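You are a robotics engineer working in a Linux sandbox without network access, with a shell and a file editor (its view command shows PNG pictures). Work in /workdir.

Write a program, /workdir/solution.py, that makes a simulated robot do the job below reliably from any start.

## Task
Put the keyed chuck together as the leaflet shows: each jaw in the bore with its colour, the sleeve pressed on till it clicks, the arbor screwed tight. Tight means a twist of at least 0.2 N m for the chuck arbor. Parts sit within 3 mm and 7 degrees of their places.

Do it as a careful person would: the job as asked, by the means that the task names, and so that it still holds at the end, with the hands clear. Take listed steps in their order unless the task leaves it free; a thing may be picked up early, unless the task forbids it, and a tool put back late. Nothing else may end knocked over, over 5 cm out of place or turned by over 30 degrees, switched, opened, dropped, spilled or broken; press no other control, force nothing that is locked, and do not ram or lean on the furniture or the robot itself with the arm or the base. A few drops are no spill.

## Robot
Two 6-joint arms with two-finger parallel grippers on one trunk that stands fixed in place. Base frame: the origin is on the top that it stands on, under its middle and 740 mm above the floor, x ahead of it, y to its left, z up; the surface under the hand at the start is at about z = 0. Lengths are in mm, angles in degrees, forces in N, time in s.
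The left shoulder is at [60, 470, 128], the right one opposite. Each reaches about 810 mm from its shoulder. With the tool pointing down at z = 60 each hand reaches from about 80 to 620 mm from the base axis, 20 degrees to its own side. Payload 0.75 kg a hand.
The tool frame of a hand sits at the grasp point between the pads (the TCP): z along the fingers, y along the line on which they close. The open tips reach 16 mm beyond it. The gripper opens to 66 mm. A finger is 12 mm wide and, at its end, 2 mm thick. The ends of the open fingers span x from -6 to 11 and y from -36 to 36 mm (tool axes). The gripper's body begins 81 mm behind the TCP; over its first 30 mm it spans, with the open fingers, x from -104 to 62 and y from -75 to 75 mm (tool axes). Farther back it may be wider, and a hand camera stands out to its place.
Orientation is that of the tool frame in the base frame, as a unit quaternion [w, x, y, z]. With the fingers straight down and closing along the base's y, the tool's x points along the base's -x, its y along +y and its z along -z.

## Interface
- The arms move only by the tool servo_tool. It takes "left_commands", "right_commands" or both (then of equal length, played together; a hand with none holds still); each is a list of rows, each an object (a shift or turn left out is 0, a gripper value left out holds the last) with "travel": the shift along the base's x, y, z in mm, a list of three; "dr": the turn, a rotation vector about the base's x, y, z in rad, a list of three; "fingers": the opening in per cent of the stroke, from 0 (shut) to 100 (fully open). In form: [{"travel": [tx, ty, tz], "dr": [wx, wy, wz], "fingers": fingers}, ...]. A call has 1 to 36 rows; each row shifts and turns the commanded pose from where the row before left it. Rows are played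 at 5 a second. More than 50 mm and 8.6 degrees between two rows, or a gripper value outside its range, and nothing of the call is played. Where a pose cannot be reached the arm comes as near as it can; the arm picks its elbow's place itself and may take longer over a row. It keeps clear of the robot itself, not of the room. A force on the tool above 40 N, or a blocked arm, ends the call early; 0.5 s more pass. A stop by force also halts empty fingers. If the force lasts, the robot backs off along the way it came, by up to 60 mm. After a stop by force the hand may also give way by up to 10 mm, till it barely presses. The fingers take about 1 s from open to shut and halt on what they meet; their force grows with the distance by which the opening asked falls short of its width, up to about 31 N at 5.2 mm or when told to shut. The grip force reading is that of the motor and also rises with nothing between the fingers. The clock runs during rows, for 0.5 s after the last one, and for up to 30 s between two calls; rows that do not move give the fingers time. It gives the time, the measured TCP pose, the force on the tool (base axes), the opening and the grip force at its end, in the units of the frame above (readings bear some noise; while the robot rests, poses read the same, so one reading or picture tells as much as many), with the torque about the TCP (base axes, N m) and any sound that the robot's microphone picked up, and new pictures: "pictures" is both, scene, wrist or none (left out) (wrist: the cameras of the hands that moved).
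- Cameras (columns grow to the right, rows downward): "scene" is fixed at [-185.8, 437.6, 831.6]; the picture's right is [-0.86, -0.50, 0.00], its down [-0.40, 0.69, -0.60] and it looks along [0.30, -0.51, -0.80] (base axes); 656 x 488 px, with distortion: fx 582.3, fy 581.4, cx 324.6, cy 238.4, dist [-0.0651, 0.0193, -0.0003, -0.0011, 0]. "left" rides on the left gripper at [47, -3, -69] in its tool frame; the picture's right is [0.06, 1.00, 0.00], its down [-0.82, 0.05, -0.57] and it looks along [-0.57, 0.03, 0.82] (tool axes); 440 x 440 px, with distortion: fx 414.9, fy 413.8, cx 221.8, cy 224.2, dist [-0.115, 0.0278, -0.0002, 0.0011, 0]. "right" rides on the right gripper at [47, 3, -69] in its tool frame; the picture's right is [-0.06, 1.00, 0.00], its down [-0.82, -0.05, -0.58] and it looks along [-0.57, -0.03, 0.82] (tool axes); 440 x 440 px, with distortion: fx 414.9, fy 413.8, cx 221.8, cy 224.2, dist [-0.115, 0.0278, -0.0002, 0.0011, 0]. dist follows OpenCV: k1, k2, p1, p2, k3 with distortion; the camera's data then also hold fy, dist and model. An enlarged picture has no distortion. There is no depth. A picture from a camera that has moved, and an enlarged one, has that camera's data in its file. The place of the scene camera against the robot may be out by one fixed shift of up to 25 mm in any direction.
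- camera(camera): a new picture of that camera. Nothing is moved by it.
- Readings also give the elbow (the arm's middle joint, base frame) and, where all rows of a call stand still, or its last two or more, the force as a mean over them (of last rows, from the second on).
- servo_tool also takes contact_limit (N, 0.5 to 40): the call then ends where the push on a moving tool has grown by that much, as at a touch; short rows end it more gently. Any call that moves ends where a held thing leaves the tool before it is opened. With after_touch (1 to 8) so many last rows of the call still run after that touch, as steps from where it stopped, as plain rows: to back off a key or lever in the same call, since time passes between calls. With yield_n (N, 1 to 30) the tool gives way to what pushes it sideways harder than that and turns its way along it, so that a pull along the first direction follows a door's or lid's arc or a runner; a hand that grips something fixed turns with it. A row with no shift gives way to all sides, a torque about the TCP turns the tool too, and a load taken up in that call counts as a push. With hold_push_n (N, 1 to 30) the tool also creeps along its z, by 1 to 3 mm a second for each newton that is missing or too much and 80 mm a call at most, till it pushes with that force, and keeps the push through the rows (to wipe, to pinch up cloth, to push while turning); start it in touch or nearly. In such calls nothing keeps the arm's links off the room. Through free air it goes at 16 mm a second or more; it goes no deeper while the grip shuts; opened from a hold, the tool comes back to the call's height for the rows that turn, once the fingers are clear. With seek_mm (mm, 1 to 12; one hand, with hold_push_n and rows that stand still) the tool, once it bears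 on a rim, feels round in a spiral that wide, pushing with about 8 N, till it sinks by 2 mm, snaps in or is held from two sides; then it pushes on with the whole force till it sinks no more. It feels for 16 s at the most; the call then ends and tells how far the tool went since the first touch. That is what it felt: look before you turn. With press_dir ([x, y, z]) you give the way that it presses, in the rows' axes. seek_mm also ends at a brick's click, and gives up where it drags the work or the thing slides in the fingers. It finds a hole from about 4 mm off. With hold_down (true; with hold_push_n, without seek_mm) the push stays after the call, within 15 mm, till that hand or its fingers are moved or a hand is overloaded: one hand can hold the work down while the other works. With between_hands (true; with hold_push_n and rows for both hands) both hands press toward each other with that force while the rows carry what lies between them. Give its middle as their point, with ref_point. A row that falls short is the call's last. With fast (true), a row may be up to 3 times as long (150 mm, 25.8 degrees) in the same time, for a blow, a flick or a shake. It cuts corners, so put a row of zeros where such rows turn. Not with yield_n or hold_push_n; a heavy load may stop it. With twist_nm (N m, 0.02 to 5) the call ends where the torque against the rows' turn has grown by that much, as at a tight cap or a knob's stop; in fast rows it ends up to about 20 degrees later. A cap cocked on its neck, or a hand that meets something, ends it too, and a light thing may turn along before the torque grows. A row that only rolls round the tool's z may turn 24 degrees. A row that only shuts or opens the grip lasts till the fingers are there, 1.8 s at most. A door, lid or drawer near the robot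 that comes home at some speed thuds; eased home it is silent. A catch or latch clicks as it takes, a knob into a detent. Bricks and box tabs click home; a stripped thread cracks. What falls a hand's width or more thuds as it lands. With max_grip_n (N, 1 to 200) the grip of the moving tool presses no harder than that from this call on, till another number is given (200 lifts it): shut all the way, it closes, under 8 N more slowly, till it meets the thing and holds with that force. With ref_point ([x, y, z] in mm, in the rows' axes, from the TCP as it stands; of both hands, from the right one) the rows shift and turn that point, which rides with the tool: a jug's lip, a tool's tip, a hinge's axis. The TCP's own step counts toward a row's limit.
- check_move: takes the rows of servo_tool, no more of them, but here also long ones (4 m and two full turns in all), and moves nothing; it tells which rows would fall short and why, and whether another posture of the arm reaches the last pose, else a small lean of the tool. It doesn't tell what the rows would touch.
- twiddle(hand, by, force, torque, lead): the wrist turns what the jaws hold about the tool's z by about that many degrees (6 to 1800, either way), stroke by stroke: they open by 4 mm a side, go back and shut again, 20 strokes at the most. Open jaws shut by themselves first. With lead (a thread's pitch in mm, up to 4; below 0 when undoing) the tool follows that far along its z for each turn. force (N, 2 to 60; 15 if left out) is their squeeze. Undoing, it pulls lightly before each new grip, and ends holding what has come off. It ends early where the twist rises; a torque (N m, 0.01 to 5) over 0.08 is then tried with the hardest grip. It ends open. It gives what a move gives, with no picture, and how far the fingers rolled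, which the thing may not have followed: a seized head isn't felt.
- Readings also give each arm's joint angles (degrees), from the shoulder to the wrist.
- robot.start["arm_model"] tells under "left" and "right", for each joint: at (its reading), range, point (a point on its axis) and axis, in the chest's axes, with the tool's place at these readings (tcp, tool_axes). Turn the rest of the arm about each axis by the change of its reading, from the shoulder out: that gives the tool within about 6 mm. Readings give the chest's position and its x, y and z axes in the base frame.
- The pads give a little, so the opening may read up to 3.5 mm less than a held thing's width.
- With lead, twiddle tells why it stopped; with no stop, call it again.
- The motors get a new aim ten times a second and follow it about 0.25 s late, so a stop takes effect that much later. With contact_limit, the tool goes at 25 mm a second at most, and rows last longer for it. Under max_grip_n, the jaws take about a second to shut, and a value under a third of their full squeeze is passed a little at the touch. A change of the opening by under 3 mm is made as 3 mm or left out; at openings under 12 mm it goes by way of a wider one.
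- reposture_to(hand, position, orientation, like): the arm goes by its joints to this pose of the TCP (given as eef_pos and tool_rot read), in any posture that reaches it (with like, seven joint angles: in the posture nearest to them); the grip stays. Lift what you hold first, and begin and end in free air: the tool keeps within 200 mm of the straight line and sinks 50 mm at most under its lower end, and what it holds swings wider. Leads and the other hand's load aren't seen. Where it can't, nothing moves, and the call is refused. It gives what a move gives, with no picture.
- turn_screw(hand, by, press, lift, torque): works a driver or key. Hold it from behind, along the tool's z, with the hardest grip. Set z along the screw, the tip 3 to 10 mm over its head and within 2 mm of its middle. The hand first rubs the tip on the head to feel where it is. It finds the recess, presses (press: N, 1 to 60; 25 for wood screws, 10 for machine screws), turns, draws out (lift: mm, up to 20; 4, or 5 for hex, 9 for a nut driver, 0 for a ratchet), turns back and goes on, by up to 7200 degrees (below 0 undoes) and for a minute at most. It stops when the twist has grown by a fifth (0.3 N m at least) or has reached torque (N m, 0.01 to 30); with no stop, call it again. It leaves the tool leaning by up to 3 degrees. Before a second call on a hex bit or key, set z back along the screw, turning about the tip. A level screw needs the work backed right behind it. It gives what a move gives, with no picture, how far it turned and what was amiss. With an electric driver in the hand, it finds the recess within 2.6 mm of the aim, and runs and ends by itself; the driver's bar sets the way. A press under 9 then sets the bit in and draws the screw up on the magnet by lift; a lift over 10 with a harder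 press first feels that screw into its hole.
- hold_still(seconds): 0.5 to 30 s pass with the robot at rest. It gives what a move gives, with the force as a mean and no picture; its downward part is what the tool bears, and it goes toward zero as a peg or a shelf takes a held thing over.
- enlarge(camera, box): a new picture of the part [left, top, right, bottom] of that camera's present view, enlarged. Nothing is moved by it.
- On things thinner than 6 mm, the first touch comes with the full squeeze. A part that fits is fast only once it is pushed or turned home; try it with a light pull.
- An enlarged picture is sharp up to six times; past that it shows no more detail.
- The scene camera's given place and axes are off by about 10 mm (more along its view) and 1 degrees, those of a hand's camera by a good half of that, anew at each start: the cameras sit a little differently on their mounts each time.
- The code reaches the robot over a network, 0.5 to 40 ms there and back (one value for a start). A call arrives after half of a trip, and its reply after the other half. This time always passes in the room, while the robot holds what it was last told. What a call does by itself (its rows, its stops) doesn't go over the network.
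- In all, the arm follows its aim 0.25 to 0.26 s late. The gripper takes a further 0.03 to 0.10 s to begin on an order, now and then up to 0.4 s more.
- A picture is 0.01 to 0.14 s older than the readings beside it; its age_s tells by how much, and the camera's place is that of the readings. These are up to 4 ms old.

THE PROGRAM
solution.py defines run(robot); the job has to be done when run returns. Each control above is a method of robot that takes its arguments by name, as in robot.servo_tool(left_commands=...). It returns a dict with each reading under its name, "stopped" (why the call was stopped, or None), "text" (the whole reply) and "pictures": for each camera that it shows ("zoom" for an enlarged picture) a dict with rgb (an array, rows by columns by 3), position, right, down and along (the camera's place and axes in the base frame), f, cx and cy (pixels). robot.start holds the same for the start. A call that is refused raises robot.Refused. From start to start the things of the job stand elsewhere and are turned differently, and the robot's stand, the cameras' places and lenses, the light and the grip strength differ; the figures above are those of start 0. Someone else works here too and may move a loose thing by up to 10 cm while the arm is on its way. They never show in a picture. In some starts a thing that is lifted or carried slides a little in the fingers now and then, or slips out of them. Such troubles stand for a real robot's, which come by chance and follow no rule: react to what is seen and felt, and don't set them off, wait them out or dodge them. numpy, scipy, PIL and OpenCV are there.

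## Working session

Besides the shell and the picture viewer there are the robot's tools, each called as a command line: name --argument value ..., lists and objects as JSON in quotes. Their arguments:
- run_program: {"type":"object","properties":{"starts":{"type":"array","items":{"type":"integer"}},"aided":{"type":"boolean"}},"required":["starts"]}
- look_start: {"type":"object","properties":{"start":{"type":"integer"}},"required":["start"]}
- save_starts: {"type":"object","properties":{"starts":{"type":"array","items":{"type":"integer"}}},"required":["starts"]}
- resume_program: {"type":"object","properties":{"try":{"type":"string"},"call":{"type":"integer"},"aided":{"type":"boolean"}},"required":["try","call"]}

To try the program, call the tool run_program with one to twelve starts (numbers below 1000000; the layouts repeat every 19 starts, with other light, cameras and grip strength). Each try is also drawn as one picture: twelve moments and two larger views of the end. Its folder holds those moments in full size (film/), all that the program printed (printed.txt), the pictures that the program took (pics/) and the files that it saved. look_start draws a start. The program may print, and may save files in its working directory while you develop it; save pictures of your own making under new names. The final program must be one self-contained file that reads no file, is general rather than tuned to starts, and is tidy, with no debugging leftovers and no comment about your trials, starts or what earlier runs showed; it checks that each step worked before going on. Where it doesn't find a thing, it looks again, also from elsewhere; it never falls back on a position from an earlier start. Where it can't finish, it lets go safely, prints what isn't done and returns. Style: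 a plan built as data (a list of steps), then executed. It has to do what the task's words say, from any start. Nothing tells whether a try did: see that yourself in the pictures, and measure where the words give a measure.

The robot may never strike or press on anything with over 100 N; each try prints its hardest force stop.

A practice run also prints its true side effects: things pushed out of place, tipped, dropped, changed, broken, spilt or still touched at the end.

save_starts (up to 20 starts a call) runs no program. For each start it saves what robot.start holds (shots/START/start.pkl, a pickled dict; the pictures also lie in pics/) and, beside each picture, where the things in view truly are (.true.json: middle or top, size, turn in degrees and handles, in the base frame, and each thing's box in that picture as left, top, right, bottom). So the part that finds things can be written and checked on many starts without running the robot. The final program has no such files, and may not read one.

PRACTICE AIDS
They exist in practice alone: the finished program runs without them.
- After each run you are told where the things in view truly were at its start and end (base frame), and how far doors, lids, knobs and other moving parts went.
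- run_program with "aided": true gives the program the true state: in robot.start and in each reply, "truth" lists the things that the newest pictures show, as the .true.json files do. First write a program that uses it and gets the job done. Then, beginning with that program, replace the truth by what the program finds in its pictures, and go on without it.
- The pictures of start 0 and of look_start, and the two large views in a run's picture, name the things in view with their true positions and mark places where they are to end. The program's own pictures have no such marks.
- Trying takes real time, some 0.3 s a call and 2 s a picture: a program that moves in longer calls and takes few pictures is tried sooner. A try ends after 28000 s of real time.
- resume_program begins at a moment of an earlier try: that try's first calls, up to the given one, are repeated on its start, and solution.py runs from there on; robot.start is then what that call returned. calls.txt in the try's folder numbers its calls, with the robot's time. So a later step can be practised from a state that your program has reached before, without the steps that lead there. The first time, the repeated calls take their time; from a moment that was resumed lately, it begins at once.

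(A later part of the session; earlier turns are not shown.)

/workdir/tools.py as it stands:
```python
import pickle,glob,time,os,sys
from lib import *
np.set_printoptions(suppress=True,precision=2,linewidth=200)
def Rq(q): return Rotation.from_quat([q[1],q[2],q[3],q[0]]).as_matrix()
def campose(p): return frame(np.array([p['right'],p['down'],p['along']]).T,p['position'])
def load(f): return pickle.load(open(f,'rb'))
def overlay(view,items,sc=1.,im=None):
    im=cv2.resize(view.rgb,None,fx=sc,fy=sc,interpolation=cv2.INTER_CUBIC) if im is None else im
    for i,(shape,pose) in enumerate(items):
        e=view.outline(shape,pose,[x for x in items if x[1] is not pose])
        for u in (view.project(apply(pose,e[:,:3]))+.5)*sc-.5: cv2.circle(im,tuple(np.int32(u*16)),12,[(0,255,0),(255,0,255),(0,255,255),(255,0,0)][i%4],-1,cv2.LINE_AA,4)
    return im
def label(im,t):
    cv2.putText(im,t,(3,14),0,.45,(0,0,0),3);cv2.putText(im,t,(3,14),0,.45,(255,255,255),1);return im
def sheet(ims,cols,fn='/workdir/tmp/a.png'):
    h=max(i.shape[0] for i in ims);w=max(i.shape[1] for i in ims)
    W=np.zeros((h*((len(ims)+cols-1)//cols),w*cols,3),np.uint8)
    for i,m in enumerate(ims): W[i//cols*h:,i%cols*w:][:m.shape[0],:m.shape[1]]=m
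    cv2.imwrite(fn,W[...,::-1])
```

View /workdir/runs/046_start1/film.png

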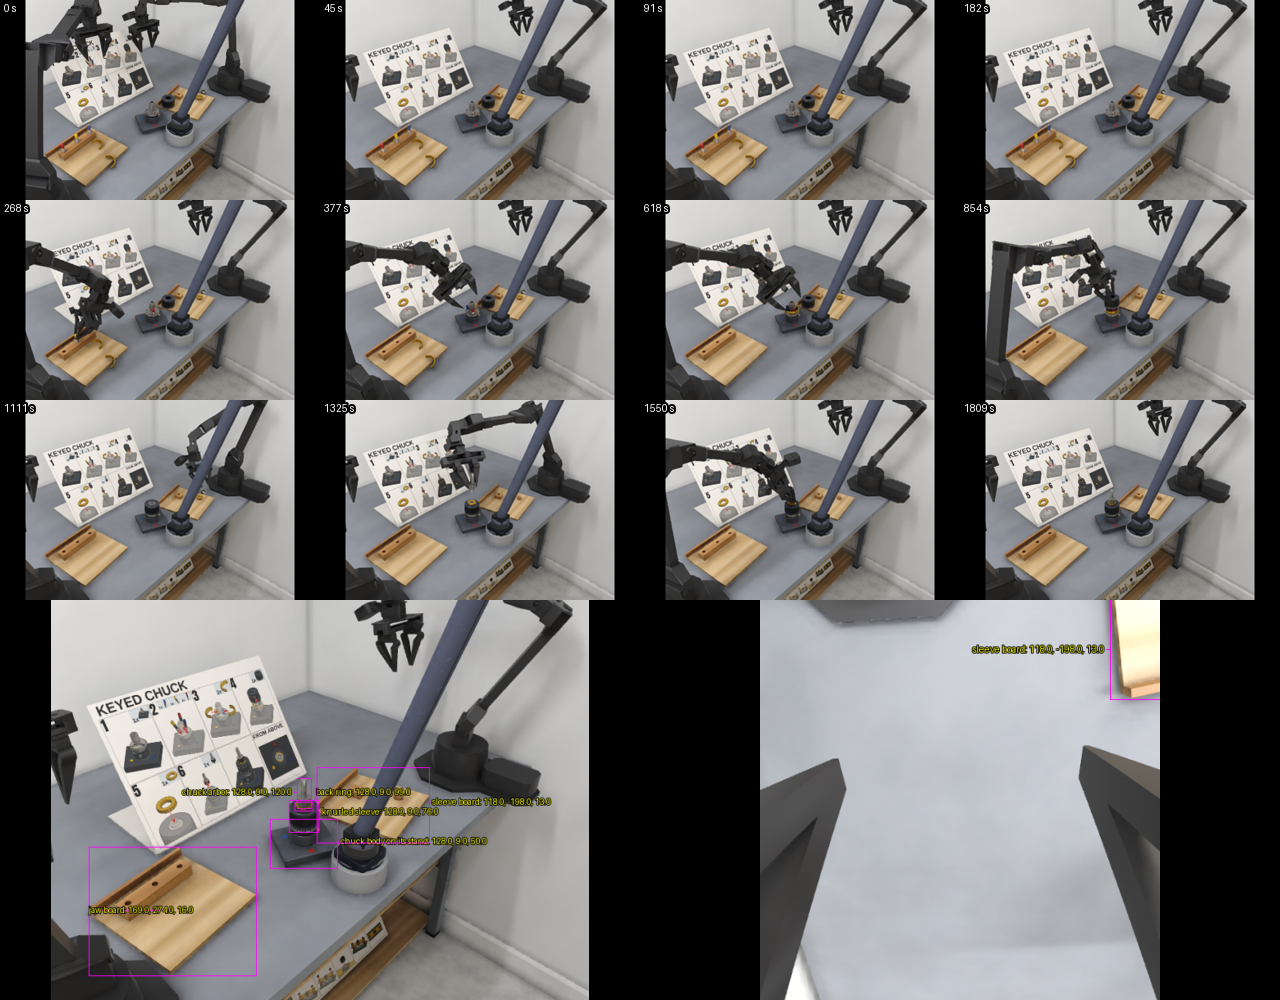

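```bash
cd /workdir && sed -n 626,656p runs/046_start2/out.txt | cut -c1-200; cat show.py; cat src/b_shapes.py
```

```text
[269 597s] grip_nut    cpu168
[269 597s]    orbit left [205.9  23.6  80.1] lean15@69 y159 .. [205.9  23.6  80.1] lean15@69 y159
[269 597s] come_to left   cpu169
[272 611s]    fit see_body BODY v[90] sh0.79 p0.80 n275 d[ 0.2  0.1 -0.2] r[-0.1 -0.1 -0.2]
[272 611s]    fit see_body BODY v[90] sh0.79 p0.80 n268 d[ 0.1  0.1 -0.1] r[-0. -0. -0.]
[274 615s]    settle [-1.1 -1.2 -2.3] -> [0.1 0.4 0.3] 0.8deg in 1
[277 619s] inspect first nut half second nut half cpu170
[277 619s] hand_at_chuck cpu170
[279 621s]    fit see_body BODY v[91] sh0.82 p0.98 n402 d[-0.  0. -0.] r[ 0.3  0.  -0.1]
[279 621s]    fit see_body BODY v[91] sh0.81 p0.98 n401 d[-0. -0. -0.] r[ 0.1  0.  -0. ]
[281 625s]    fit see_body BODY v[92] sh0.78 p0.98 n347 d[ 0.2  0.1 -0.3] r[ 0.2 -0.1 -0. ]
[281 625s]    fit see_body BODY v[92] sh0.78 p0.98 n347 d[ 0.2  0.  -0.1] r[ 0. -0. -0.]
[281 625s]    ASTRAY first nut half 3.96 12.94 [ 1.  -0.  59.5] t1@-43 x-167 true [12.1 -1.7 67. ] y-1 t0 [-11.6  -1.4  67. ] y-180 t0
[281 625s]    ASTRAY second nut half 1.69 1.15 [-0.5 -1.5 61.4] t1@-152 x0 true [12.1 -1.7 67. ] y-1 t0 [-11.6  -1.4  67. ] y-180 t0
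[281 625s] grip_nut    cpu175
[281 625s]    orbit left [206.   23.6  80.1] lean15@70 y160 .. [206.3  23.5  80.1] lean15@64 y154
[281 625s] come_to left   cpu176
[284 635s]    fit see_body BODY v[93] sh0.78 p0.97 n327 d[ 0.2 -0.2 -0.2] r[-0.1 -0.1 -0.2]
[284 635s]    fit see_body BODY v[93] sh0.77 p0.98 n329 d[ 0.1 -0.1 -0. ] r[-0.   0.  -0.1]
[286 640s]    settle [ 0.5  1.  -0.6] -> [-0.7 -0.2 -0.2] 0.1deg in 1
[287 645s]    squeezed 46.50 7.80 [206.6  23.8  80.5] lean15@70 y160 q [ 69.  19.  95.   8.  58. 129.]
[291 651s] inspect first nut half second nut half cpu176
[291 651s] hand_at_chuck cpu176
[293 654s]    fit see_body BODY v[94] sh0.80 p0.98 n435 d[-0.   0.1  0.2] r[ 0.2  0.  -0.1]
[293 654s]    fit see_body BODY v[94] sh0.80 p0.98 n433 d[-0.1  0.   0.1] r[ 0.1  0.  -0. ]
[295 657s]    fit see_body BODY v[95] sh0.81 p0.98 n377 d[-0.1  0.1 -0.4] r[ 0.2 -0.  -0. ]
[295 657s]    fit see_body BODY v[95] sh0.81 p0.98 n376 d[-0.   0.1 -0.2] r[ 0.1 -0.   0. ]
[295 657s]    ASTRAY first nut half 2.08 5.42 [ 1.2 -0.3 61.2] t1@164 x-175 true [12.1 -1.7 67. ] y-7 t0 [-10.7   1.3  67. ] y173 t0
[295 657s]    ASTRAY second nut half 2.05 7.48 [-0.2 -0.4 61. ] t2@164 x-7 true [12.1 -1.7 67. ] y-7 t0 [-10.7   1.3  67. ] y173 t0
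[295 657s] STEP sleeve real688
[295 657s] CHECKPOINT 295
"show.py run n n n : views with the fits laid over; suffix z = zoom on fit, r = raw"
from tools import *
import lib,glob
run='/workdir/runs/'+sys.argv[1] if os.path.exists('/workdir/runs/'+sys.argv[1]) else glob.glob('/workdir/runs/'+sys.argv[1]+'*')[0]
F=load(run+'/fits.pkl') if os.path.exists(run+'/fits.pkl') else [];ims=[]
for a in sys.argv[2:]:
    n=int(a.rstrip('zr'));d=load(f'{run}/v{n:03d}.pkl');v=View(d['pic'],d['pose']);v.covers=[(fingers_shape(d['width']),d['grip'])]
    it={}
    for k,s,p,w in F:
        if k==n: it[s if s not in('JAW','HALF') else s+w+str((p[:3,3]/8).round())]=(jaw_shape('red') if s=='JAW' else getattr(lib,s),v.pose@p)
    it=list(it.values());sc=2.5 if 'z' in a else 1
    im=overlay(v,[] if 'r' in a else it,sc)
    if 'z' in a:
        small=sorted(it,key=lambda x:x[0].reach)
        u=v.project(apply(small[0][1],small[0][0].middle)) if it else np.array([220,220]);u=np.int32(np.clip(u*sc-220,0,440*sc-440));im=im[u[1]:u[1]+440,u[0]:u[0]+440].copy()
    ims.append(label(im,a))
sheet(ims,min(len(ims),3))


# ---------------------------------------------------------------- shapes
# An edge is a row of six numbers: a point and the direction of the edge there.


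def circle(radius, z, centre=(0, 0), span=360, pitch=2.2):
    count = max(12, int(np.radians(span) * radius / pitch))
    a = np.radians((np.arange(count) + .5) / count * span - span / 2)
    return np.c_[centre[0] + radius * np.cos(a), centre[1] + radius * np.sin(a), 0 * a + z, -np.sin(a), np.cos(a), 0 * a]


def line(a, b, pitch=2.2):
    a, b = np.array(a, float), np.array(b, float)
    count = max(2, int(norm(b - a) / pitch))
    return np.c_[a + (np.arange(count)[:, None] + .5) / count * (b - a), np.tile(unit(b - a), (count, 1))]


def polygon(corners, pitch=2.2):
    return np.vstack([line(corners[i - 1], corners[i], pitch) for i in range(len(corners))])


def rectangle(x0, x1, y0, y1, z, pitch=2.2):
    return polygon([(x0, y0, z), (x1, y0, z), (x1, y1, z), (x0, y1, z)], pitch)


def lattice(*ranges):
    return np.stack(np.meshgrid(*ranges, indexing='ij'), -1).reshape(-1, len(ranges))


def rings(*spots, span=360, pitch=3):
    """Points on circles given as (radius, z)."""
    return np.vstack([circle(r, z, span=span, pitch=pitch)[:, :3] for r, z in spots])


def placed(pose, edges):
    return np.c_[apply(pose, edges[:, :3]), edges[:, 3:] @ pose[:3, :3].T]


class Lathe:
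    """A solid turned about z from a closed (radius, z) profile; with `cut`, only its part at x > cut."""

    def __init__(self, profile, cut=None):
        self.profile, self.cut = np.array(profile, float), cut
        self.low = np.array([0, self.profile[:, 1].min()]) - 12
        mask = np.zeros(np.int32((self.profile.max(0) + 12 - self.low) * 10)[::-1], np.uint8)
        for side in (1, -1):
            cv2.fillPoly(mask, [np.int32(np.round((self.profile * (side, 1) - self.low) * 10))], 1)
        self.field = (cv2.distanceTransform(1 - mask, cv2.DIST_L2, 5) - cv2.distanceTransform(mask, cv2.DIST_L2, 5)) / 10

    def distance(self, p):
        r, z = (np.hypot(p[..., 0], p[..., 1]) - self.low[0]) * 10 + .5, (p[..., 2] - self.low[1]) * 10 + .5
        i, j = np.clip(z, 0, len(self.field) - 1), np.minimum(r, self.field.shape[1] - 1)
        d, beyond = self.field[i.astype(int), j.astype(int)], np.hypot(z - i, r - j) / 10
        d = np.where(beyond > 0, np.maximum(d, beyond + 12), d)
        return d if self.cut is None else np.maximum(d, self.cut - p[..., 0])

    def points(self):
        rim = np.vstack([line((*a, 0), (*b, 0), 4)[:, :2] for a, b in zip(self.profile, np.roll(self.profile, 1, 0)) if a[0] + b[0]])
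        spots = [spot for spot in np.r_[self.profile, rim[::2]] if spot[0] > 0]
        return rings(*spots, span=360 if self.cut is None else 184, pitch=4)


class Block:
    def __init__(self, x0, x1, y0, y1, z0, z1):
        self.low, self.high = np.array([x0, y0, z0], float), np.array([x1, y1, z1], float)

    def distance(self, p):
        d = np.maximum(self.low - p, p - self.high)
        return norm(np.maximum(d, 0), axis=-1) + np.minimum(d.max(-1), 0)

    def points(self, pitch=18):
        points = lattice(*(np.linspace(a, b, 2 + int((b - a) / pitch)) for a, b in zip(self.low, self.high)))
        return points[self.distance(points) > -.01]


class Wedge:
    """A convex solid from faces given as (outward normal, point)."""

    def __init__(self, faces):
        self.normals = unit(np.array([normal for normal, _ in faces], float))
        self.levels = (self.normals * [point for _, point in faces]).sum(1)

    def distance(self, p):
        return (p @ self.normals.T - self.levels).max(-1)


class Shape:
    """Edges to be matched in pictures, round walls that give outlines, and solids that hide and collide.

    `skin` lists points by their paint; `grain` holds edges that are there in kind but not in a known place.
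    """

    def __init__(self, curves, walls, solids, middle, reach, skin=None, grain=()):
        self.curves, self.grain = np.vstack([np.zeros((0, 6)), *curves]), np.vstack([np.zeros((0, 6)), *grain])
        self.walls, self.solids, self.skin = walls, solids, skin or {}
        self.middle, self.reach = np.array(middle, float), reach
        self.round = isinstance(solids[0], Lathe) and solids[0].cut is None and len(solids) == 1

    def points(self):
        return np.vstack([solid.points() for solid in self.solids])

    def distance(self, points):
        return np.min([solid.distance(points) for solid in self.solids], axis=0)

    def edges(self, eye):
        found = [self.curves]
        for r0, z0, r1, z1 in self.walls:
            facing = (r0 + (r1 - r0) / (z1 - z0) * (eye[2] - z0)) / (np.hypot(*eye[:2]) + 1e-9)
            for side in (1, -1) if abs(facing) < 1 else ():
                a = np.arctan2(eye[1], eye[0]) + side * np.arccos(facing)
                c, s = np.cos(a), np.sin(a)
                if self.solids[0].cut is None or c > .03:
                    found.append(line((r0 * c, r0 * s, z0), (r1 * c, r1 * s, z1), 1.4))
        return np.vstack(found)

    def hides(self, points, eye):
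        """Which of the points (own frame) cannot be seen from the eye."""
        way = unit(eye - points)
        along = ((self.middle - points) * way).sum(1)
        half = np.sqrt(np.maximum(self.reach ** 2 - norm(self.middle - points, axis=1) ** 2 + along ** 2, 0))
        t, end = np.maximum(along - half, .4), np.minimum(along + half, norm(eye - points, axis=1))
        hidden = np.zeros(len(points), bool)
        live = np.flatnonzero((half > 0) & (t < end))
        while len(live):
            d = self.distance(points[live] + way[live] * t[live, None])
            hidden[live[d < -.25]] = True
            t[live] += np.maximum(d + .25, np.clip(t[live] / 25, .5, 2))
            live = live[(d >= -.25) & (t[live] < end[live])]
        return hidden


# The chuck body's frame: the origin on the table under its axis, the red bore towards +y.
STAND_TOP, FLANGE, COLLAR, SHOULDER, SPIGOT = 19.85, 56.8, 62.0, 95.85, 100.5
BORE_RADIUS, BORE_LEAN, DOT_RADIUS = 13.65, 13.5, 39.1
PITCH = 1
BORES = {'red': 90, 'yellow': 210, 'blue': 330}


def body_shape():
    curves = [rectangle(-54, 54, -49.1, 49.1, STAND_TOP, 4), circle(24.35, COLLAR), circle(27.45, FLANGE), circle(27.45, 54.1, pitch=4),
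              circle(11.93, SHOULDER), circle(7.86, SPIGOT, pitch=1.6), circle(5.1, SPIGOT, pitch=1.2)]
    skin = {}
    for colour, azimuth in BORES.items():
        marks = [circle(5.5, STAND_TOP, (DOT_RADIUS, 0), pitch=1.2), rectangle(19.8, 24.2, -3.2, 3.2, COLLAR, 1.2),
                 circle(4.96, COLLAR, (BORE_RADIUS, 0))]
        curves += [placed(turn(Z, azimuth), mark) for mark in marks]
        skin[colour] = apply(turn(Z, azimuth), rings((3, STAND_TOP)) + X * DOT_RADIUS)
    profile = [(0, 19), (24.9, 19), (24.9, 45), (19.6, 45), (19.6, 54.1), (27.45, 54.1), (27.45, FLANGE), (24.35, FLANGE),
               (24.35, COLLAR), (7.6, COLLAR), (11.93, 79.6), (11.93, SHOULDER), (7.86, SHOULDER), (7.86, SPIGOT), (0, SPIGOT)]
    walls = [(11.93, 79.6, 11.93, SHOULDER), (7.6, COLLAR, 11.93, 79.6), (24.9, STAND_TOP, 24.9, 45)]
    solids = [Lathe(profile), Block(-54, 54, -49.1, 49.1, -10, STAND_TOP), Block(-4, 4, -33, -24, 27, 36)]
    return Shape(curves, walls, solids, (0, 0, 25), 80, skin)


def jaw_shape(colour):
    curves = [circle(4.62, 54, pitch=.9), circle(4.62, 39, pitch=1.1), circle(4.7, 23.8, pitch=1.4), circle(4.6, 8, pitch=1.4)]
    walls = [(4.62, 38.7, 4.62, 54), (4.55, 9, 4.55, 38.7), (1.8, 1, 4.5, 8)]
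    solid = Lathe([(0, 0), (1.5, 0), (4.5, 8), (4.5, 54), (0, 54)])
    skin = {colour: rings((2, 54), (4.5, 51), (4.5, 47), (4.5, 42)), 'grey': rings((4.5, 34), (4.5, 28))}
    return Shape(curves, walls, [solid], (0, 0, 27), 28, skin)


def half_shape():
    profile, span = [(19.4, 0), (24.5, 0), (24.5, 8.3), (23.6, 10), (21.9, 10)], 176.8
    curves = [circle(r, z, span=span, pitch=pitch) for (r, z), pitch in zip(profile, (1.8, 1.8, 2.5, 3.5, 1.8))]
    curves += [placed(turn(Z, side * span / 2), polygon([(r, 0, z) for r, z in profile], 1)) for side in (1, -1)]
    skin = {'yellow': rings((22.7, 10), (22, 0), (24.5, 4), (20.6, 4.8), span=170, pitch=4)}
    return Shape(curves, [(24.5, 0, 24.5, 8.3)], [Lathe(profile, .6)], (12.5, 0, 5), 28, skin)


def sleeve_shape():
    curves = [circle(27.2, 37.9, pitch=3), circle(26.25, 39, pitch=3), circle(12.4, 39, pitch=1.5), circle(27.2, 0, pitch=6),
              circle(24.9, 0, pitch=6)]
    solid = Lathe([(24.9, 0), (27.3, 0), (27.3, 37.9), (26.25, 39), (12.4, 39), (12.4, 36), (24.9, 36)])
    skin = {'grey': rings((16, 39), (23, 39), pitch=8), 'dark': rings((27.3, 12), (27.3, 26), pitch=10)}
    return Shape(curves, [(27.4, 5, 27.4, 37)], [solid], (0, 0, 19.5), 34, skin)


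def ring_shape():
    curves = [circle(16, 4.6, pitch=1.5), circle(16, .4, pitch=1.5), circle(9.1, 5), circle(8.3, 4.2), circle(9.1, 0), circle(8.3, .8)]
    solid = Lathe([(9.1, 0), (15.6, 0), (16, .4), (16, 4.6), (15.6, 5), (9.1, 5), (8.3, 4.2), (8.3, .8)])
    return Shape(curves, [(16, .4, 16, 4.6)], [solid], (0, 0, 2.5), 17, {'yellow': rings((12.5, 5), (12.5, 0), (16, 2.5), pitch=4)})


def arbor_shape():
    curves = [circle(13, 14, pitch=1.6), circle(13, 30, pitch=1.6), circle(5.6, 66, pitch=1.2), circle(4.3, 0, pitch=1.6),
              circle(6, 30)]
    walls = [(4.8, 1, 4.8, 14), (13, 14, 13, 30), (6, 30, 6, 65.5)]
    solid = Lathe([(0, 0), (4, 0), (4.8, 1), (4.8, 14), (13, 14), (13, 30), (6, 30), (6, 65.5), (5.5, 66), (0, 66)])
    grain = [line(point, point + 12 * Z, 3) for point in rings((13, 16), pitch=4)]
    skin = {'grey': rings((13, 18), (13, 26), (6, 40), (6, 58), (9.5, 30), pitch=6)}
    return Shape(curves, walls, [solid], (0, 0, 33), 35, skin, grain)


def board_shape(fitting, holes, peg=()):
    x0, x1, y0, y1, _, top = fitting
    curves = [rectangle(-95, 95, -95, 87, 9, 6), rectangle(-95, 95, 87, 95, 25, 6), rectangle(x0, x1, y0, y1, top, 4)]
    solids = [Block(-95, 95, -95, 95, -20, 9), Block(-95, 95, 87, 95, 0, 25), Block(*fitting), *peg]
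    return Shape(curves + [circle(5.2, top, hole) for hole in holes], [], solids, (0, 0, 9), 140)


def leaflet_shape():
    foot, knee = np.array([(-210, -96, 0), (210, -96, 0)]), 60 * np.array([0, .577, 1])
    solid = Wedge([((0, -1, .577), foot[0]), (-X, -255 * X), (X, 255 * X), (Z, 265 * Z), (Y, 97 * Y), (-Z, foot[0])])
    return Shape([line(*foot, 5), *(line(end, end + knee, 5) for end in foot)], [], [solid], (0, -96, 0), 400)


def finger_corners(width, depth, side):
    """The four corners of a finger's cross-section at a depth behind its tip."""
    inner, outer = width / 2 + .07 * depth, width / 2 + min(.25 + .376 * depth, 24)
    return np.array([(x, side * y, TIP - depth) for x in (-5.2 - .287 * depth, 5.2 + .228 * depth) for y in (inner, outer)])


def fingers_shape(width):
    curves, solids = [], []
    for side in (1, -1):
        near, middle, far = (finger_corners(width, depth, side) for depth in (0, 30, 50))
        curves += [line(near[0], near[2], .8), line(near[0], far[0], 1.5), line(near[3], middle[3], 1.5)]
        solids.append(Wedge([(Z, near[0]), (-Z, -70 * Z), ((-1, 0, .287), near[0] - .3 * X), ((1, 0, .228), near[2] + .3 * X),
                             ((0, -side, -.07), near[0] - .3 * side * Y), ((0, side, .376), near[1] + .8 * side * Y)]))
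    return Shape(curves, [], solids, (0, 0, 0), 95)


@functools.cache
def hand_points(width):
    """Points on the fingers, and on the bulk behind them, in the grip's frame."""
    fingers = []
    for side, depth in itertools.product((1, -1), (0, 3, 6, 10, 14, 19, 25, 32, 40, 50, 62, 75)):
        corners = finger_corners(width, depth, side) + np.outer([0, 1, 0, 1], side * Y) * max(0, 1.5 - depth / 4)
        fingers += [corners[:2] + share * (corners[2:] - corners[:2]) for share in np.linspace(0, 1, 3 + depth // 16)]
    bulk = [Block(-32, 30, -77, 77, -112, -72), Block(30, 66, -14, 14, -95, -62), Block(-110, -32, -30, 30, -150, -98),
            Block(-38, 38, -38, 38, -230, -112)]
    return np.vstack(fingers), np.vstack([block.points(24) for block in bulk])


TIP = 16
BODY, HALF, SLEEVE, RING, ARBOR = body_shape(), half_shape(), sleeve_shape(), ring_shape(), arbor_shape()
LEAFLET = leaflet_shape()
JAW_BOARD = board_shape((-70, 70, 30, 60, 0, 31), [])
SLEEVE_BOARD = board_shape((-5, 25, 30, 60, 0, 25), [(10, 45)], [Block(40, 56, -48, -32, 0, 16.5), Block(43, 53, -45, -35, 0, 22)])
```

```bash
cd /workdir && cat src/c_vision.py; cat off.py rescan.py
```

```text
# ---------------------------------------------------------------- pictures


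def sample(image, uv):
    uv = np.asarray(uv, np.float32)
    flat = uv.reshape(-1, uv.shape[-2], 2)
    out = cv2.remap(image, flat[..., 0], flat[..., 1], cv2.INTER_LINEAR, borderMode=cv2.BORDER_REPLICATE)
    return out.reshape(uv.shape[:-1] + image.shape[2:])


def ramp(value, low, high):
    return np.clip((value - low) / (high - low), 0, 1)


def facing(tone, blur):
    """For eight directions, how clearly an edge lies across it within about `blur` pixels."""
    tone = cv2.GaussianBlur(tone, (0, 0), max(.5, blur / 4))
    gx, gy = (cv2.Sobel(tone, -1, *order) / 8 for order in ((1, 0), (0, 1)))
    xx, xy, yy = (gx * gx).sum(2), (gx * gy).sum(2), (gy * gy).sum(2)
    slopes = [np.sqrt(np.abs(xx * c * c + 2 * xy * c * s + yy * s * s))
              for c, s in np.float32([(np.cos(a), np.sin(a)) for a in np.arange(8) * np.pi / 8])]
    disc, maps = cv2.getStructuringElement(cv2.MORPH_ELLIPSE, (2 * int(blur / 2) + 1,) * 2), []
    for k, across in enumerate(slopes):
        clear = np.clip((across - 1.5 * slopes[k - 4] - .004) / (across + .02), 0, 1)
        maps.append(cv2.GaussianBlur(cv2.dilate(clear, disc), (0, 0), max(.4, blur / 3)))
    return np.array(maps) - .7 * np.mean(maps, 0)


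def direction_bins(normal):
    return np.int32(np.round(np.arctan2(normal[..., 1], normal[..., 0]) / (np.pi / 8))) % 8


class View:
    """One picture with its lens, the camera's pose, and the (shape, pose) pairs that the hand puts in front of it."""

    def __init__(self, picture, pose):
        self.rgb, self.pose, self.covers = np.asarray(picture['rgb']), pose, []
        self.size = np.array(self.rgb.shape[1::-1])
        self.focal = np.array([picture['f'], picture.get('fy', picture['f'])])
        self.centre = np.array([picture['cx'], picture['cy']])
        self.dist = np.array(picture.get('dist', [0] * 5), float)
        self.tone = cv2.GaussianBlur(np.log(self.rgb.astype(np.float32) + 25), (0, 0), .7)

    def paints(self):
        """For each paint, how much each pixel looks like it (up to 1; below 0 for a wrong colour)."""
        red, green, blue = self.tone.transpose(2, 0, 1)
        warm, gold = red - green, green - blue
        plain = (np.abs(warm) < .12) & (np.abs(gold + .03) < .14) & (self.rgb.max(2) < 245) & (green > 4.5)
        warm, gold = (chroma - np.float32(np.median(np.r_[chroma[plain], np.zeros(2000)])) for chroma in (warm, gold))
        hues = {'red': ramp(warm - np.abs(gold), .1, .28), 'yellow': ramp(gold - 1.2 * np.abs(warm - .05), .28, .48),
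                'blue': ramp(-warm - gold, .2, .36) * ramp(blue, 4.4, 4.7)}
        return {**{name: 2 * hue - sum(hues.values()) for name, hue in hues.items()},
                'grey': ramp(np.abs(warm + gold - .05), .38, .24), 'dark': ramp(green, 4.9, 4.5)}

    def facing(self):
        return facing(self.tone, 3)

    def finger_edges(self):
        fingers, grip = self.covers[0]
        return self.project(apply(grip, fingers.curves[:, :3]))

    def project(self, points):
        points = (points - self.pose[:3, 3]) @ self.pose[:3, :3]
        x = np.clip(points[..., :2] / np.maximum(points[..., 2:], 1), -1.5, 1.5)
        k1, k2, p1, p2, _ = self.dist
        a, b = x[..., :1], x[..., 1:]
        r2 = a * a + b * b
        x = x * (1 + k1 * r2 + k2 * r2 ** 2) + np.concatenate(
            [2 * p1 * a * b + p2 * (r2 + 2 * a * a), p1 * (r2 + 2 * b * b) + 2 * p2 * a * b], -1)
        return x * self.focal + self.centre

    def ray(self, uv):
        x = cv2.undistortPoints(np.reshape((uv - self.centre) / self.focal, (1, 1, 2)), np.eye(3), self.dist)
        return self.pose[:3, :3] @ unit(np.r_[x.ravel(), 1])

    def at_height(self, uv, z):
        way = self.ray(uv)
        return self.pose[:3, 3] + way * (z - self.pose[2, 3]) / min(way[2], -.05)

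    def blobs(self, paint, least, most):
        count, _, stats, centres = cv2.connectedComponentsWithStats(np.uint8(self.paints[paint] > .5))
        return [centres[k] for k in range(1, count) if least <= stats[k, cv2.CC_STAT_AREA] <= most]

    def holds(self, uv, margin=3):
        return ((uv > margin) & (uv < self.size - 1 - margin)).all(-1)

    def shows(self, points, covers):
        seen = self.holds(self.project(points)) & (points[:, 2] > -3)
        for shape, pose in [*covers, *self.covers]:
            back = inv(pose)
            seen[seen] = ~shape.hides(apply(back, points[seen]), apply(back, self.pose[:3, 3]))
        return seen

    def outline(self, shape, pose, covers=()):
        """The shape's edges that this picture should show; covers are (shape, pose) pairs that may hide it."""
        edges = shape.edges(apply(inv(pose), self.pose[:3, 3]))
        return edges[self.shows(apply(pose, edges[:, :3]), [(shape, pose), *covers])]

    def normals(self, edges, pose):
        edges = placed(pose, edges)
        uv = self.project(edges[:, :3])
        along = unit(self.project(edges[:, :3] + .01 * edges[:, 3:]) - uv)
        return uv, np.c_[-along[:, 1], along[:, 0]]

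    def nearest_edges(self, uv, normal, reach):
        """Offset along each normal to the likeliest edge within reach pixels, and that edge's contrast."""
        steps = np.arange(-reach - 1, reach + 1.01, .5)
        grid = uv[:, None] + normal[:, None] * steps[:, None]
        along = np.c_[normal[:, 1], -normal[:, 0]][:, None]
        tone = sum(sample(self.tone, grid + k * along) for k in (-2, -1, 0, 1, 2)) / 5
        slope = norm(tone[:, 2:] - tone[:, :-2], axis=2)
        a, b, c, steps = slope[:, :-2], slope[:, 1:-1], slope[:, 2:], steps[2:-2]
        merit = np.sqrt(np.minimum(b, .4)) * (b >= a) * (b >= c) * np.exp(-1.5 * (steps / reach) ** 2)
        best = np.arange(len(uv)), merit.argmax(1)
        fine = .25 * (a[best] - c[best]) / np.minimum(a[best] - 2 * b[best] + c[best], -1e-6)
        return steps[best[1]] + np.clip(fine, -.5, .5), b[best] * (merit[best] > 0)

    def pull(self, edges, pose, reach):
        """Normal equations for the step (in the shape's frame) that lays its edges on the picture's."""
        if len(edges) < 4:
            return np.zeros((6, 6)), np.zeros(6)
        uv, normal = self.normals(edges, pose)
        offset, contrast = self.nearest_edges(uv, normal, reach)
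        points = apply(pose, edges[:, :3])
        slope = np.stack([((self.project(points + .01 * axis) - uv) * normal).sum(1) / .01 for axis in pose[:3, :3].T], 1)
        jacobian = np.c_[np.cross(edges[:, :3], slope), slope]
        weight = ramp(contrast, .02, .06) / (1 + (3 * offset / reach) ** 2) / reach ** 2
        return jacobian.T * weight @ jacobian, jacobian.T * weight @ offset

    def slide(self, shape, pose, pixels, covers=(), scales=(1,)):
        """The pose, shifted across and along the view, whose edges fit best."""
        edges, eye = self.outline(shape, pose, covers), self.pose[:3, 3]
        maps = np.pad(self.facing, ((0, 0), (pixels,) * 2, (pixels,) * 2))
        sight, best = apply(pose, shape.middle) - eye, (0, pose)
        for scale in scales:
            trial = shift(sight * (scale - 1)) @ pose
            uv, normal = self.normals(edges, trial)
            inside = self.holds(uv, 0)
            score = np.zeros((2 * pixels + 1,) * 2, np.float32)
            for (u, v), k in zip(np.int32(uv[inside] + .5), direction_bins(normal[inside])):
                score += maps[k, v:v + 2 * pixels + 1, u:u + 2 * pixels + 1]
            if score.max() > best[0]:
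                move = np.array(np.unravel_index(score.argmax(), score.shape))[::-1] - pixels
                way, level = self.ray(self.project(eye + sight) + move), self.pose[:3, 2]
                best = score.max(), shift((way * (sight @ level) / (way @ level) - sight) * scale) @ trial
        return best[1]

    def agreement(self, edges, pose):
        """For each edge, how well the picture shows it just there and in that direction (0 to 1)."""
        if not len(edges):
            return np.zeros(0)
        uv, normal = self.normals(edges, pose)
        offset, contrast = self.nearest_edges(uv, normal, 3)
        there, along = uv + normal * offset[:, None], np.c_[normal[:, 1], -normal[:, 0]]
        across, lengthwise = (norm(sample(self.tone, there + way) - sample(self.tone, there - way), axis=1) for way in (normal, along))
        return ramp(contrast, .02, .05) * np.exp(-(offset / 1.4) ** 2) * ramp(lengthwise / (across + 1e-6), 1, .4)

    def painted(self, shape, pose, covers=()):
        """For each visible point of the skin, how well it has its paint."""
        marks = [np.zeros(0)]
        for paint, points in shape.skin.items():
            points = apply(pose, points)
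            points = points[self.shows(points, [(shape, pose), *covers])]
            if len(points):
                marks.append(sample(self.paints[paint], self.project(points)))
        return np.concatenate(marks)


Match = collections.namedtuple('Match', 'pose share paint count information')


def stiffness(shape, pose, spread, axes=np.eye(3)):
    """The weight matrix of a doubt (degrees, mm; one or three of each, along the axes) about a shape's middle."""
    carry = np.kron(np.eye(2), axes.T @ pose[:3, :3]) @ np.block([[np.eye(3), np.zeros((3, 3))], [np.cross(shape.middle, np.eye(3)), np.eye(3)]])
    return carry.T / np.r_[np.radians(spread[0]) * np.ones(3), spread[1] * np.ones(3)] ** 2 @ carry


def fit(views, shape, pose, spread, covers=(), reaches=(8, 5, 3, 2), axes=np.eye(3), slop=(.15, .5), guess=None):
    """Lays a shape's edges on those of the pictures, each of which may be off by the slop.

    The Match tells the share of the visible edges and of the paint that the pictures bear out.
    """
    prior, tie, believed = stiffness(shape, pose, spread, axes), stiffness(shape, pose, slop), pose
    pose, own = pose if guess is None else guess, np.zeros((len(views), 6))
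    for i, reach in enumerate(reaches):
        if i % 2 == 0:
            outlines = [view.outline(shape, pose, covers) for view in views]
        for _ in range(3):
            terms = [view.pull(edges, pose @ motion(step), reach) for view, edges, step in zip(views, outlines, own)]
            terms = [(h, g + h @ step, inv(h + tie)) for (h, g), step in zip(terms, own)]
            common = np.linalg.solve(prior + sum(tie @ soft @ h for h, _, soft in terms),
                                     sum(tie @ soft @ g for _, g, soft in terms) - prior @ step_of(inv(believed) @ pose))
            pose, own = pose @ motion(common), [soft @ (g - h @ common) for h, g, soft in terms]
    marks = np.concatenate([view.agreement(edges, pose @ motion(step)) for view, edges, step in zip(views, outlines, own)])
    paint = np.concatenate([view.painted(shape, pose @ motion(step), covers) for view, step in zip(views, own)])
    return Match(pose, marks.sum() / (len(marks) + 4), (paint.sum() + .5) / (len(paint) + 1), len(marks), sum(h for h, _, _ in terms))


class Chart:
    """The edges and paints of several pictures from above, drawn level by level on a grid over the table.

    The edges of `known` things are left out.
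    """
    BORDER, LEVEL = 60, 3

    def __init__(self, views, box, cell, known=()):
        self.views, self.cell, self.levels = views, cell, {}
        self.grid = np.stack(np.meshgrid(np.arange(box[0], box[1], cell), np.arange(box[2], box[3], cell)), -1)
        self.clear, self.kept = [], np.ones(self.grid.shape[:2], np.float32)
        for view in views:
            pixels = lattice(*[np.arange(2, view.size[0], 8)] * 2)[:, ::-1]
            far = view.pose[:3, 3] + 150 * unit(np.c_[(pixels - view.centre) / view.focal, np.ones(len(pixels))]) @ view.pose[:3, :3].T
            hidden = np.zeros(len(far), bool)
            for shape, pose in view.covers:
                hidden |= shape.hides(apply(inv(pose), far), apply(inv(pose), view.pose[:3, 3]))
            hidden = cv2.dilate(np.float32(hidden).reshape(int(np.sqrt(len(far))), -1), np.ones((3, 3)))
            clear = cv2.resize(1 - hidden, tuple(view.size))
            for shape, pose in known:
                points = apply(pose, shape.curves[:, :3])
                for top, foot in zip(*(np.int32(view.project(points - drop * Z)) for drop in (0, 9))):
                    cv2.line(clear, tuple(top), tuple(foot), 0, 8)
            self.clear.append(clear)

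    def level(self, index):
        if index not in self.levels:
            points = np.dstack([self.grid, np.full(self.grid.shape[:2], index * self.LEVEL)])
            total, count = 0, 0
            for view, clear in zip(self.views, self.clear):
                uv = view.project(points)
                seen = sample(clear, uv) * view.holds(uv)
                maps = [*facing(sample(view.tone, uv), 2), *(sample(paint, uv) for paint in view.paints.values())]
                total, count = total + np.array(maps) * seen, count + seen
            self.levels[index] = np.pad(np.float32(total / (count + .25)) * self.kept, ((0, 0), (self.BORDER,) * 2, (self.BORDER,) * 2))
        return self.levels[index]

    def forget(self, points):
        """Blanks the chart around some points."""
        for u, v in np.int32((points[:, :2] - self.grid[0, 0]) / self.cell):
            cv2.circle(self.kept, (int(u), int(v)), int(6 / self.cell), 0, -1)
        for level in self.levels.values():
            level *= np.pad(self.kept, self.BORDER)

    def score(self, shape, pose):
        """How well the shape fits at each cell, with its middle there and its turn and height as in the pose."""
        pose = shift(*-apply(pose, shape.middle)[:2], 0) @ pose
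        eye, (rows, columns) = apply(inv(pose), 350 * Z), self.grid.shape[:2]
        edges = np.vstack([shape.edges(eye), shape.grain])
        edges = placed(pose, edges[~shape.hides(edges[:, :3], eye)])
        edges = edges[np.abs(edges[:, 5]) < .85]
        edges = edges[::1 + len(edges) // 110]
        bins = direction_bins(np.c_[-edges[:, 4], edges[:, 3]])
        weights = (np.abs(wrap(bins[:, None] - bins, 8)) < 1.5).sum(1) ** -.7
        layers = [(edges[:, :3], bins, weights / weights.sum() * len(edges) / (len(edges) + 15))]
        for paint, points in shape.skin.items():
            points = apply(pose, points[~shape.hides(points, eye)])
            weight = (.15 if paint in ('grey', 'dark') else .5) / (len(points) + 1)
            layers.append((points, itertools.repeat(8 + list(self.views[0].paints).index(paint)), itertools.repeat(weight)))
        score = np.zeros((rows, columns), np.float32)
        for points, channels, weights in layers:
            for (u, v, k), channel, weight in zip(np.int32(np.round(points / (self.cell, self.cell, self.LEVEL))), channels, weights):
                score += float(weight) * self.level(k)[channel, self.BORDER + v:, self.BORDER + u:][:rows, :columns]
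        return score

    def peaks(self, shape, groups, places, each, allowed=True):
        """The best places for a shape that may lie in any of the poses, shifted over the table.

        For each place, it lists one pose from each of the groups that fit best there.
        """
        scores = [np.array([self.score(shape, pose) * allowed for pose in poses], np.float16) for poses in groups]
        best, found = np.max([score.max(0) for score in scores], 0), []
        while len(found) < places and best.max() > 0:
            distance, guesses = norm(self.grid - self.grid.reshape(-1, 2)[best.argmax()], axis=2), []
            for poses, score in zip(groups, scores):
                near = score[:, distance < 14]
                k, cell = np.unravel_index(near.argmax(), near.shape)
                guesses.append((near.max(), shift(*self.grid[distance < 14][cell] - apply(poses[k], shape.middle)[:2], 0) @ poses[k]))
            found.append([pose for _, pose in sorted(guesses, key=lambda guess: -guess[0])[:each]])
            best[distance < 24] = 0
        return found
import sys; sys.path.insert(0,'/workdir')
from devrun import *
class FakeRobot:
    Refused=Exception
def offline(path):
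    S.robot=FakeRobot();S.f=sys.stdout
    job,S.calls,S.nv=U(open('/workdir/runs/'+path,'rb')).load()
    for old,new in zip(job.world.parts,lib.make_parts()):
        for k in('shape','grasps','way','force','spins','play','push','short'): setattr(old,k,getattr(new,k))
        for k,v in vars(new).items(): old.__dict__.setdefault(k,v)
    for h in job.hands.values(): h.__dict__.setdefault('balks',[])
    job.world.__dict__.setdefault('zones',lib.World().zones)
    return job
from off import *
def views(job,run,ns):
    out=[]
    for n in ns:
        d=load(f'runs/{run}/v{n:03d}.pkl');v=View(d['pic'],d['pose']);v.hand=job.hands[d['hand']];v.q=d['q'];v.width=d['width'];v.n=n;v.picture=d['pic'];out.append(v.hand.place_view(v))
    return out
def ck(run):
    f=glob.glob(f'runs/{run}/ck_seen.pkl') or sorted(glob.glob(f'runs/{run}/ck_[0-9]*.pkl'),key=lambda f:int(f.split('_')[-1][:-4]))[2:3]
    return offline(f[0][5:])
if __name__=='__main__':
  for run in('045_start18','043_start5'):
    job=ck(run);w=job.world;vs=views(job,run,range(27,33));p=w.part('arbor');p.pose=None
    T=tr('arbor',load(f'runs/{run}/v030.pkl')['truth']);print(T)
    c=np.array(T[0]['centre']);middle=-245
    for known in([*w.fixed.values(),(BODY,w.body)],[]):
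        chart=Chart(vs,(-70,330,middle-205,middle+205),1.7,known)
        for o in w.parts:
            if o.pose is not None: chart.forget(apply(o.pose,o.shape.points))
        for (up,fl),g in zip(RESTS['arbor'],ways_to_lie(ARBOR,RESTS['arbor'],15)):
            if 20<angle(up,Z)<40 or angle(up,Z)==90:
                s=np.array([chart.score(ARBOR,q) for q in g]);near=norm(chart.grid-c[:2],axis=2)<10
                print(len(known),angle(up,Z).round(),fl,'true',s[:,near].max().round(3),'all',s.max().round(3))
    ms=[fit(vs,ARBOR,shift(c)@turn(Z,a)@turn(Y,31)@shift(0,0,-33),(12,5),w.things(),(6,4,3,2)) for a in range(0,360,20)];m=max(ms,key=quality);print(quality(m),w.merit(p,m),pp(m.pose),m.count,m.share,m.paint)
```

```bash
cd /workdir && cat tools.py; python show.py 046_start2 91r 92r 94r 95r 88r 89r
```

```text
import pickle,glob,time,os,sys
from lib import *
np.set_printoptions(suppress=True,precision=2,linewidth=200)
def Rq(q): return Rotation.from_quat([q[1],q[2],q[3],q[0]]).as_matrix()
def campose(p): return frame(np.array([p['right'],p['down'],p['along']]).T,p['position'])
def load(f): return pickle.load(open(f,'rb'))
def overlay(view,items,sc=1.,im=None):
    im=cv2.resize(view.rgb,None,fx=sc,fy=sc,interpolation=cv2.INTER_CUBIC) if im is None else im
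    for i,(shape,pose) in enumerate(items):
        e=view.outline(shape,pose,[x for x in items if x[1] is not pose])
        for u in (view.project(apply(pose,e[:,:3]))+.5)*sc-.5: cv2.circle(im,tuple(np.int32(u*16)),12,[(0,255,0),(255,0,255),(0,255,255),(255,0,0)][i%4],-1,cv2.LINE_AA,4)
    return im
def label(im,t):
    cv2.putText(im,t,(3,14),0,.45,(0,0,0),3);cv2.putText(im,t,(3,14),0,.45,(255,255,255),1);return im
def sheet(ims,cols,fn='/workdir/tmp/a.png'):
    h=max(i.shape[0] for i in ims);w=max(i.shape[1] for i in ims)
    W=np.zeros((h*((len(ims)+cols-1)//cols),w*cols,3),np.uint8)
    for i,m in enumerate(ims): W[i//cols*h:,i%cols*w:][:m.shape[0],:m.shape[1]]=m
    cv2.imwrite(fn,W[...,::-1])
```

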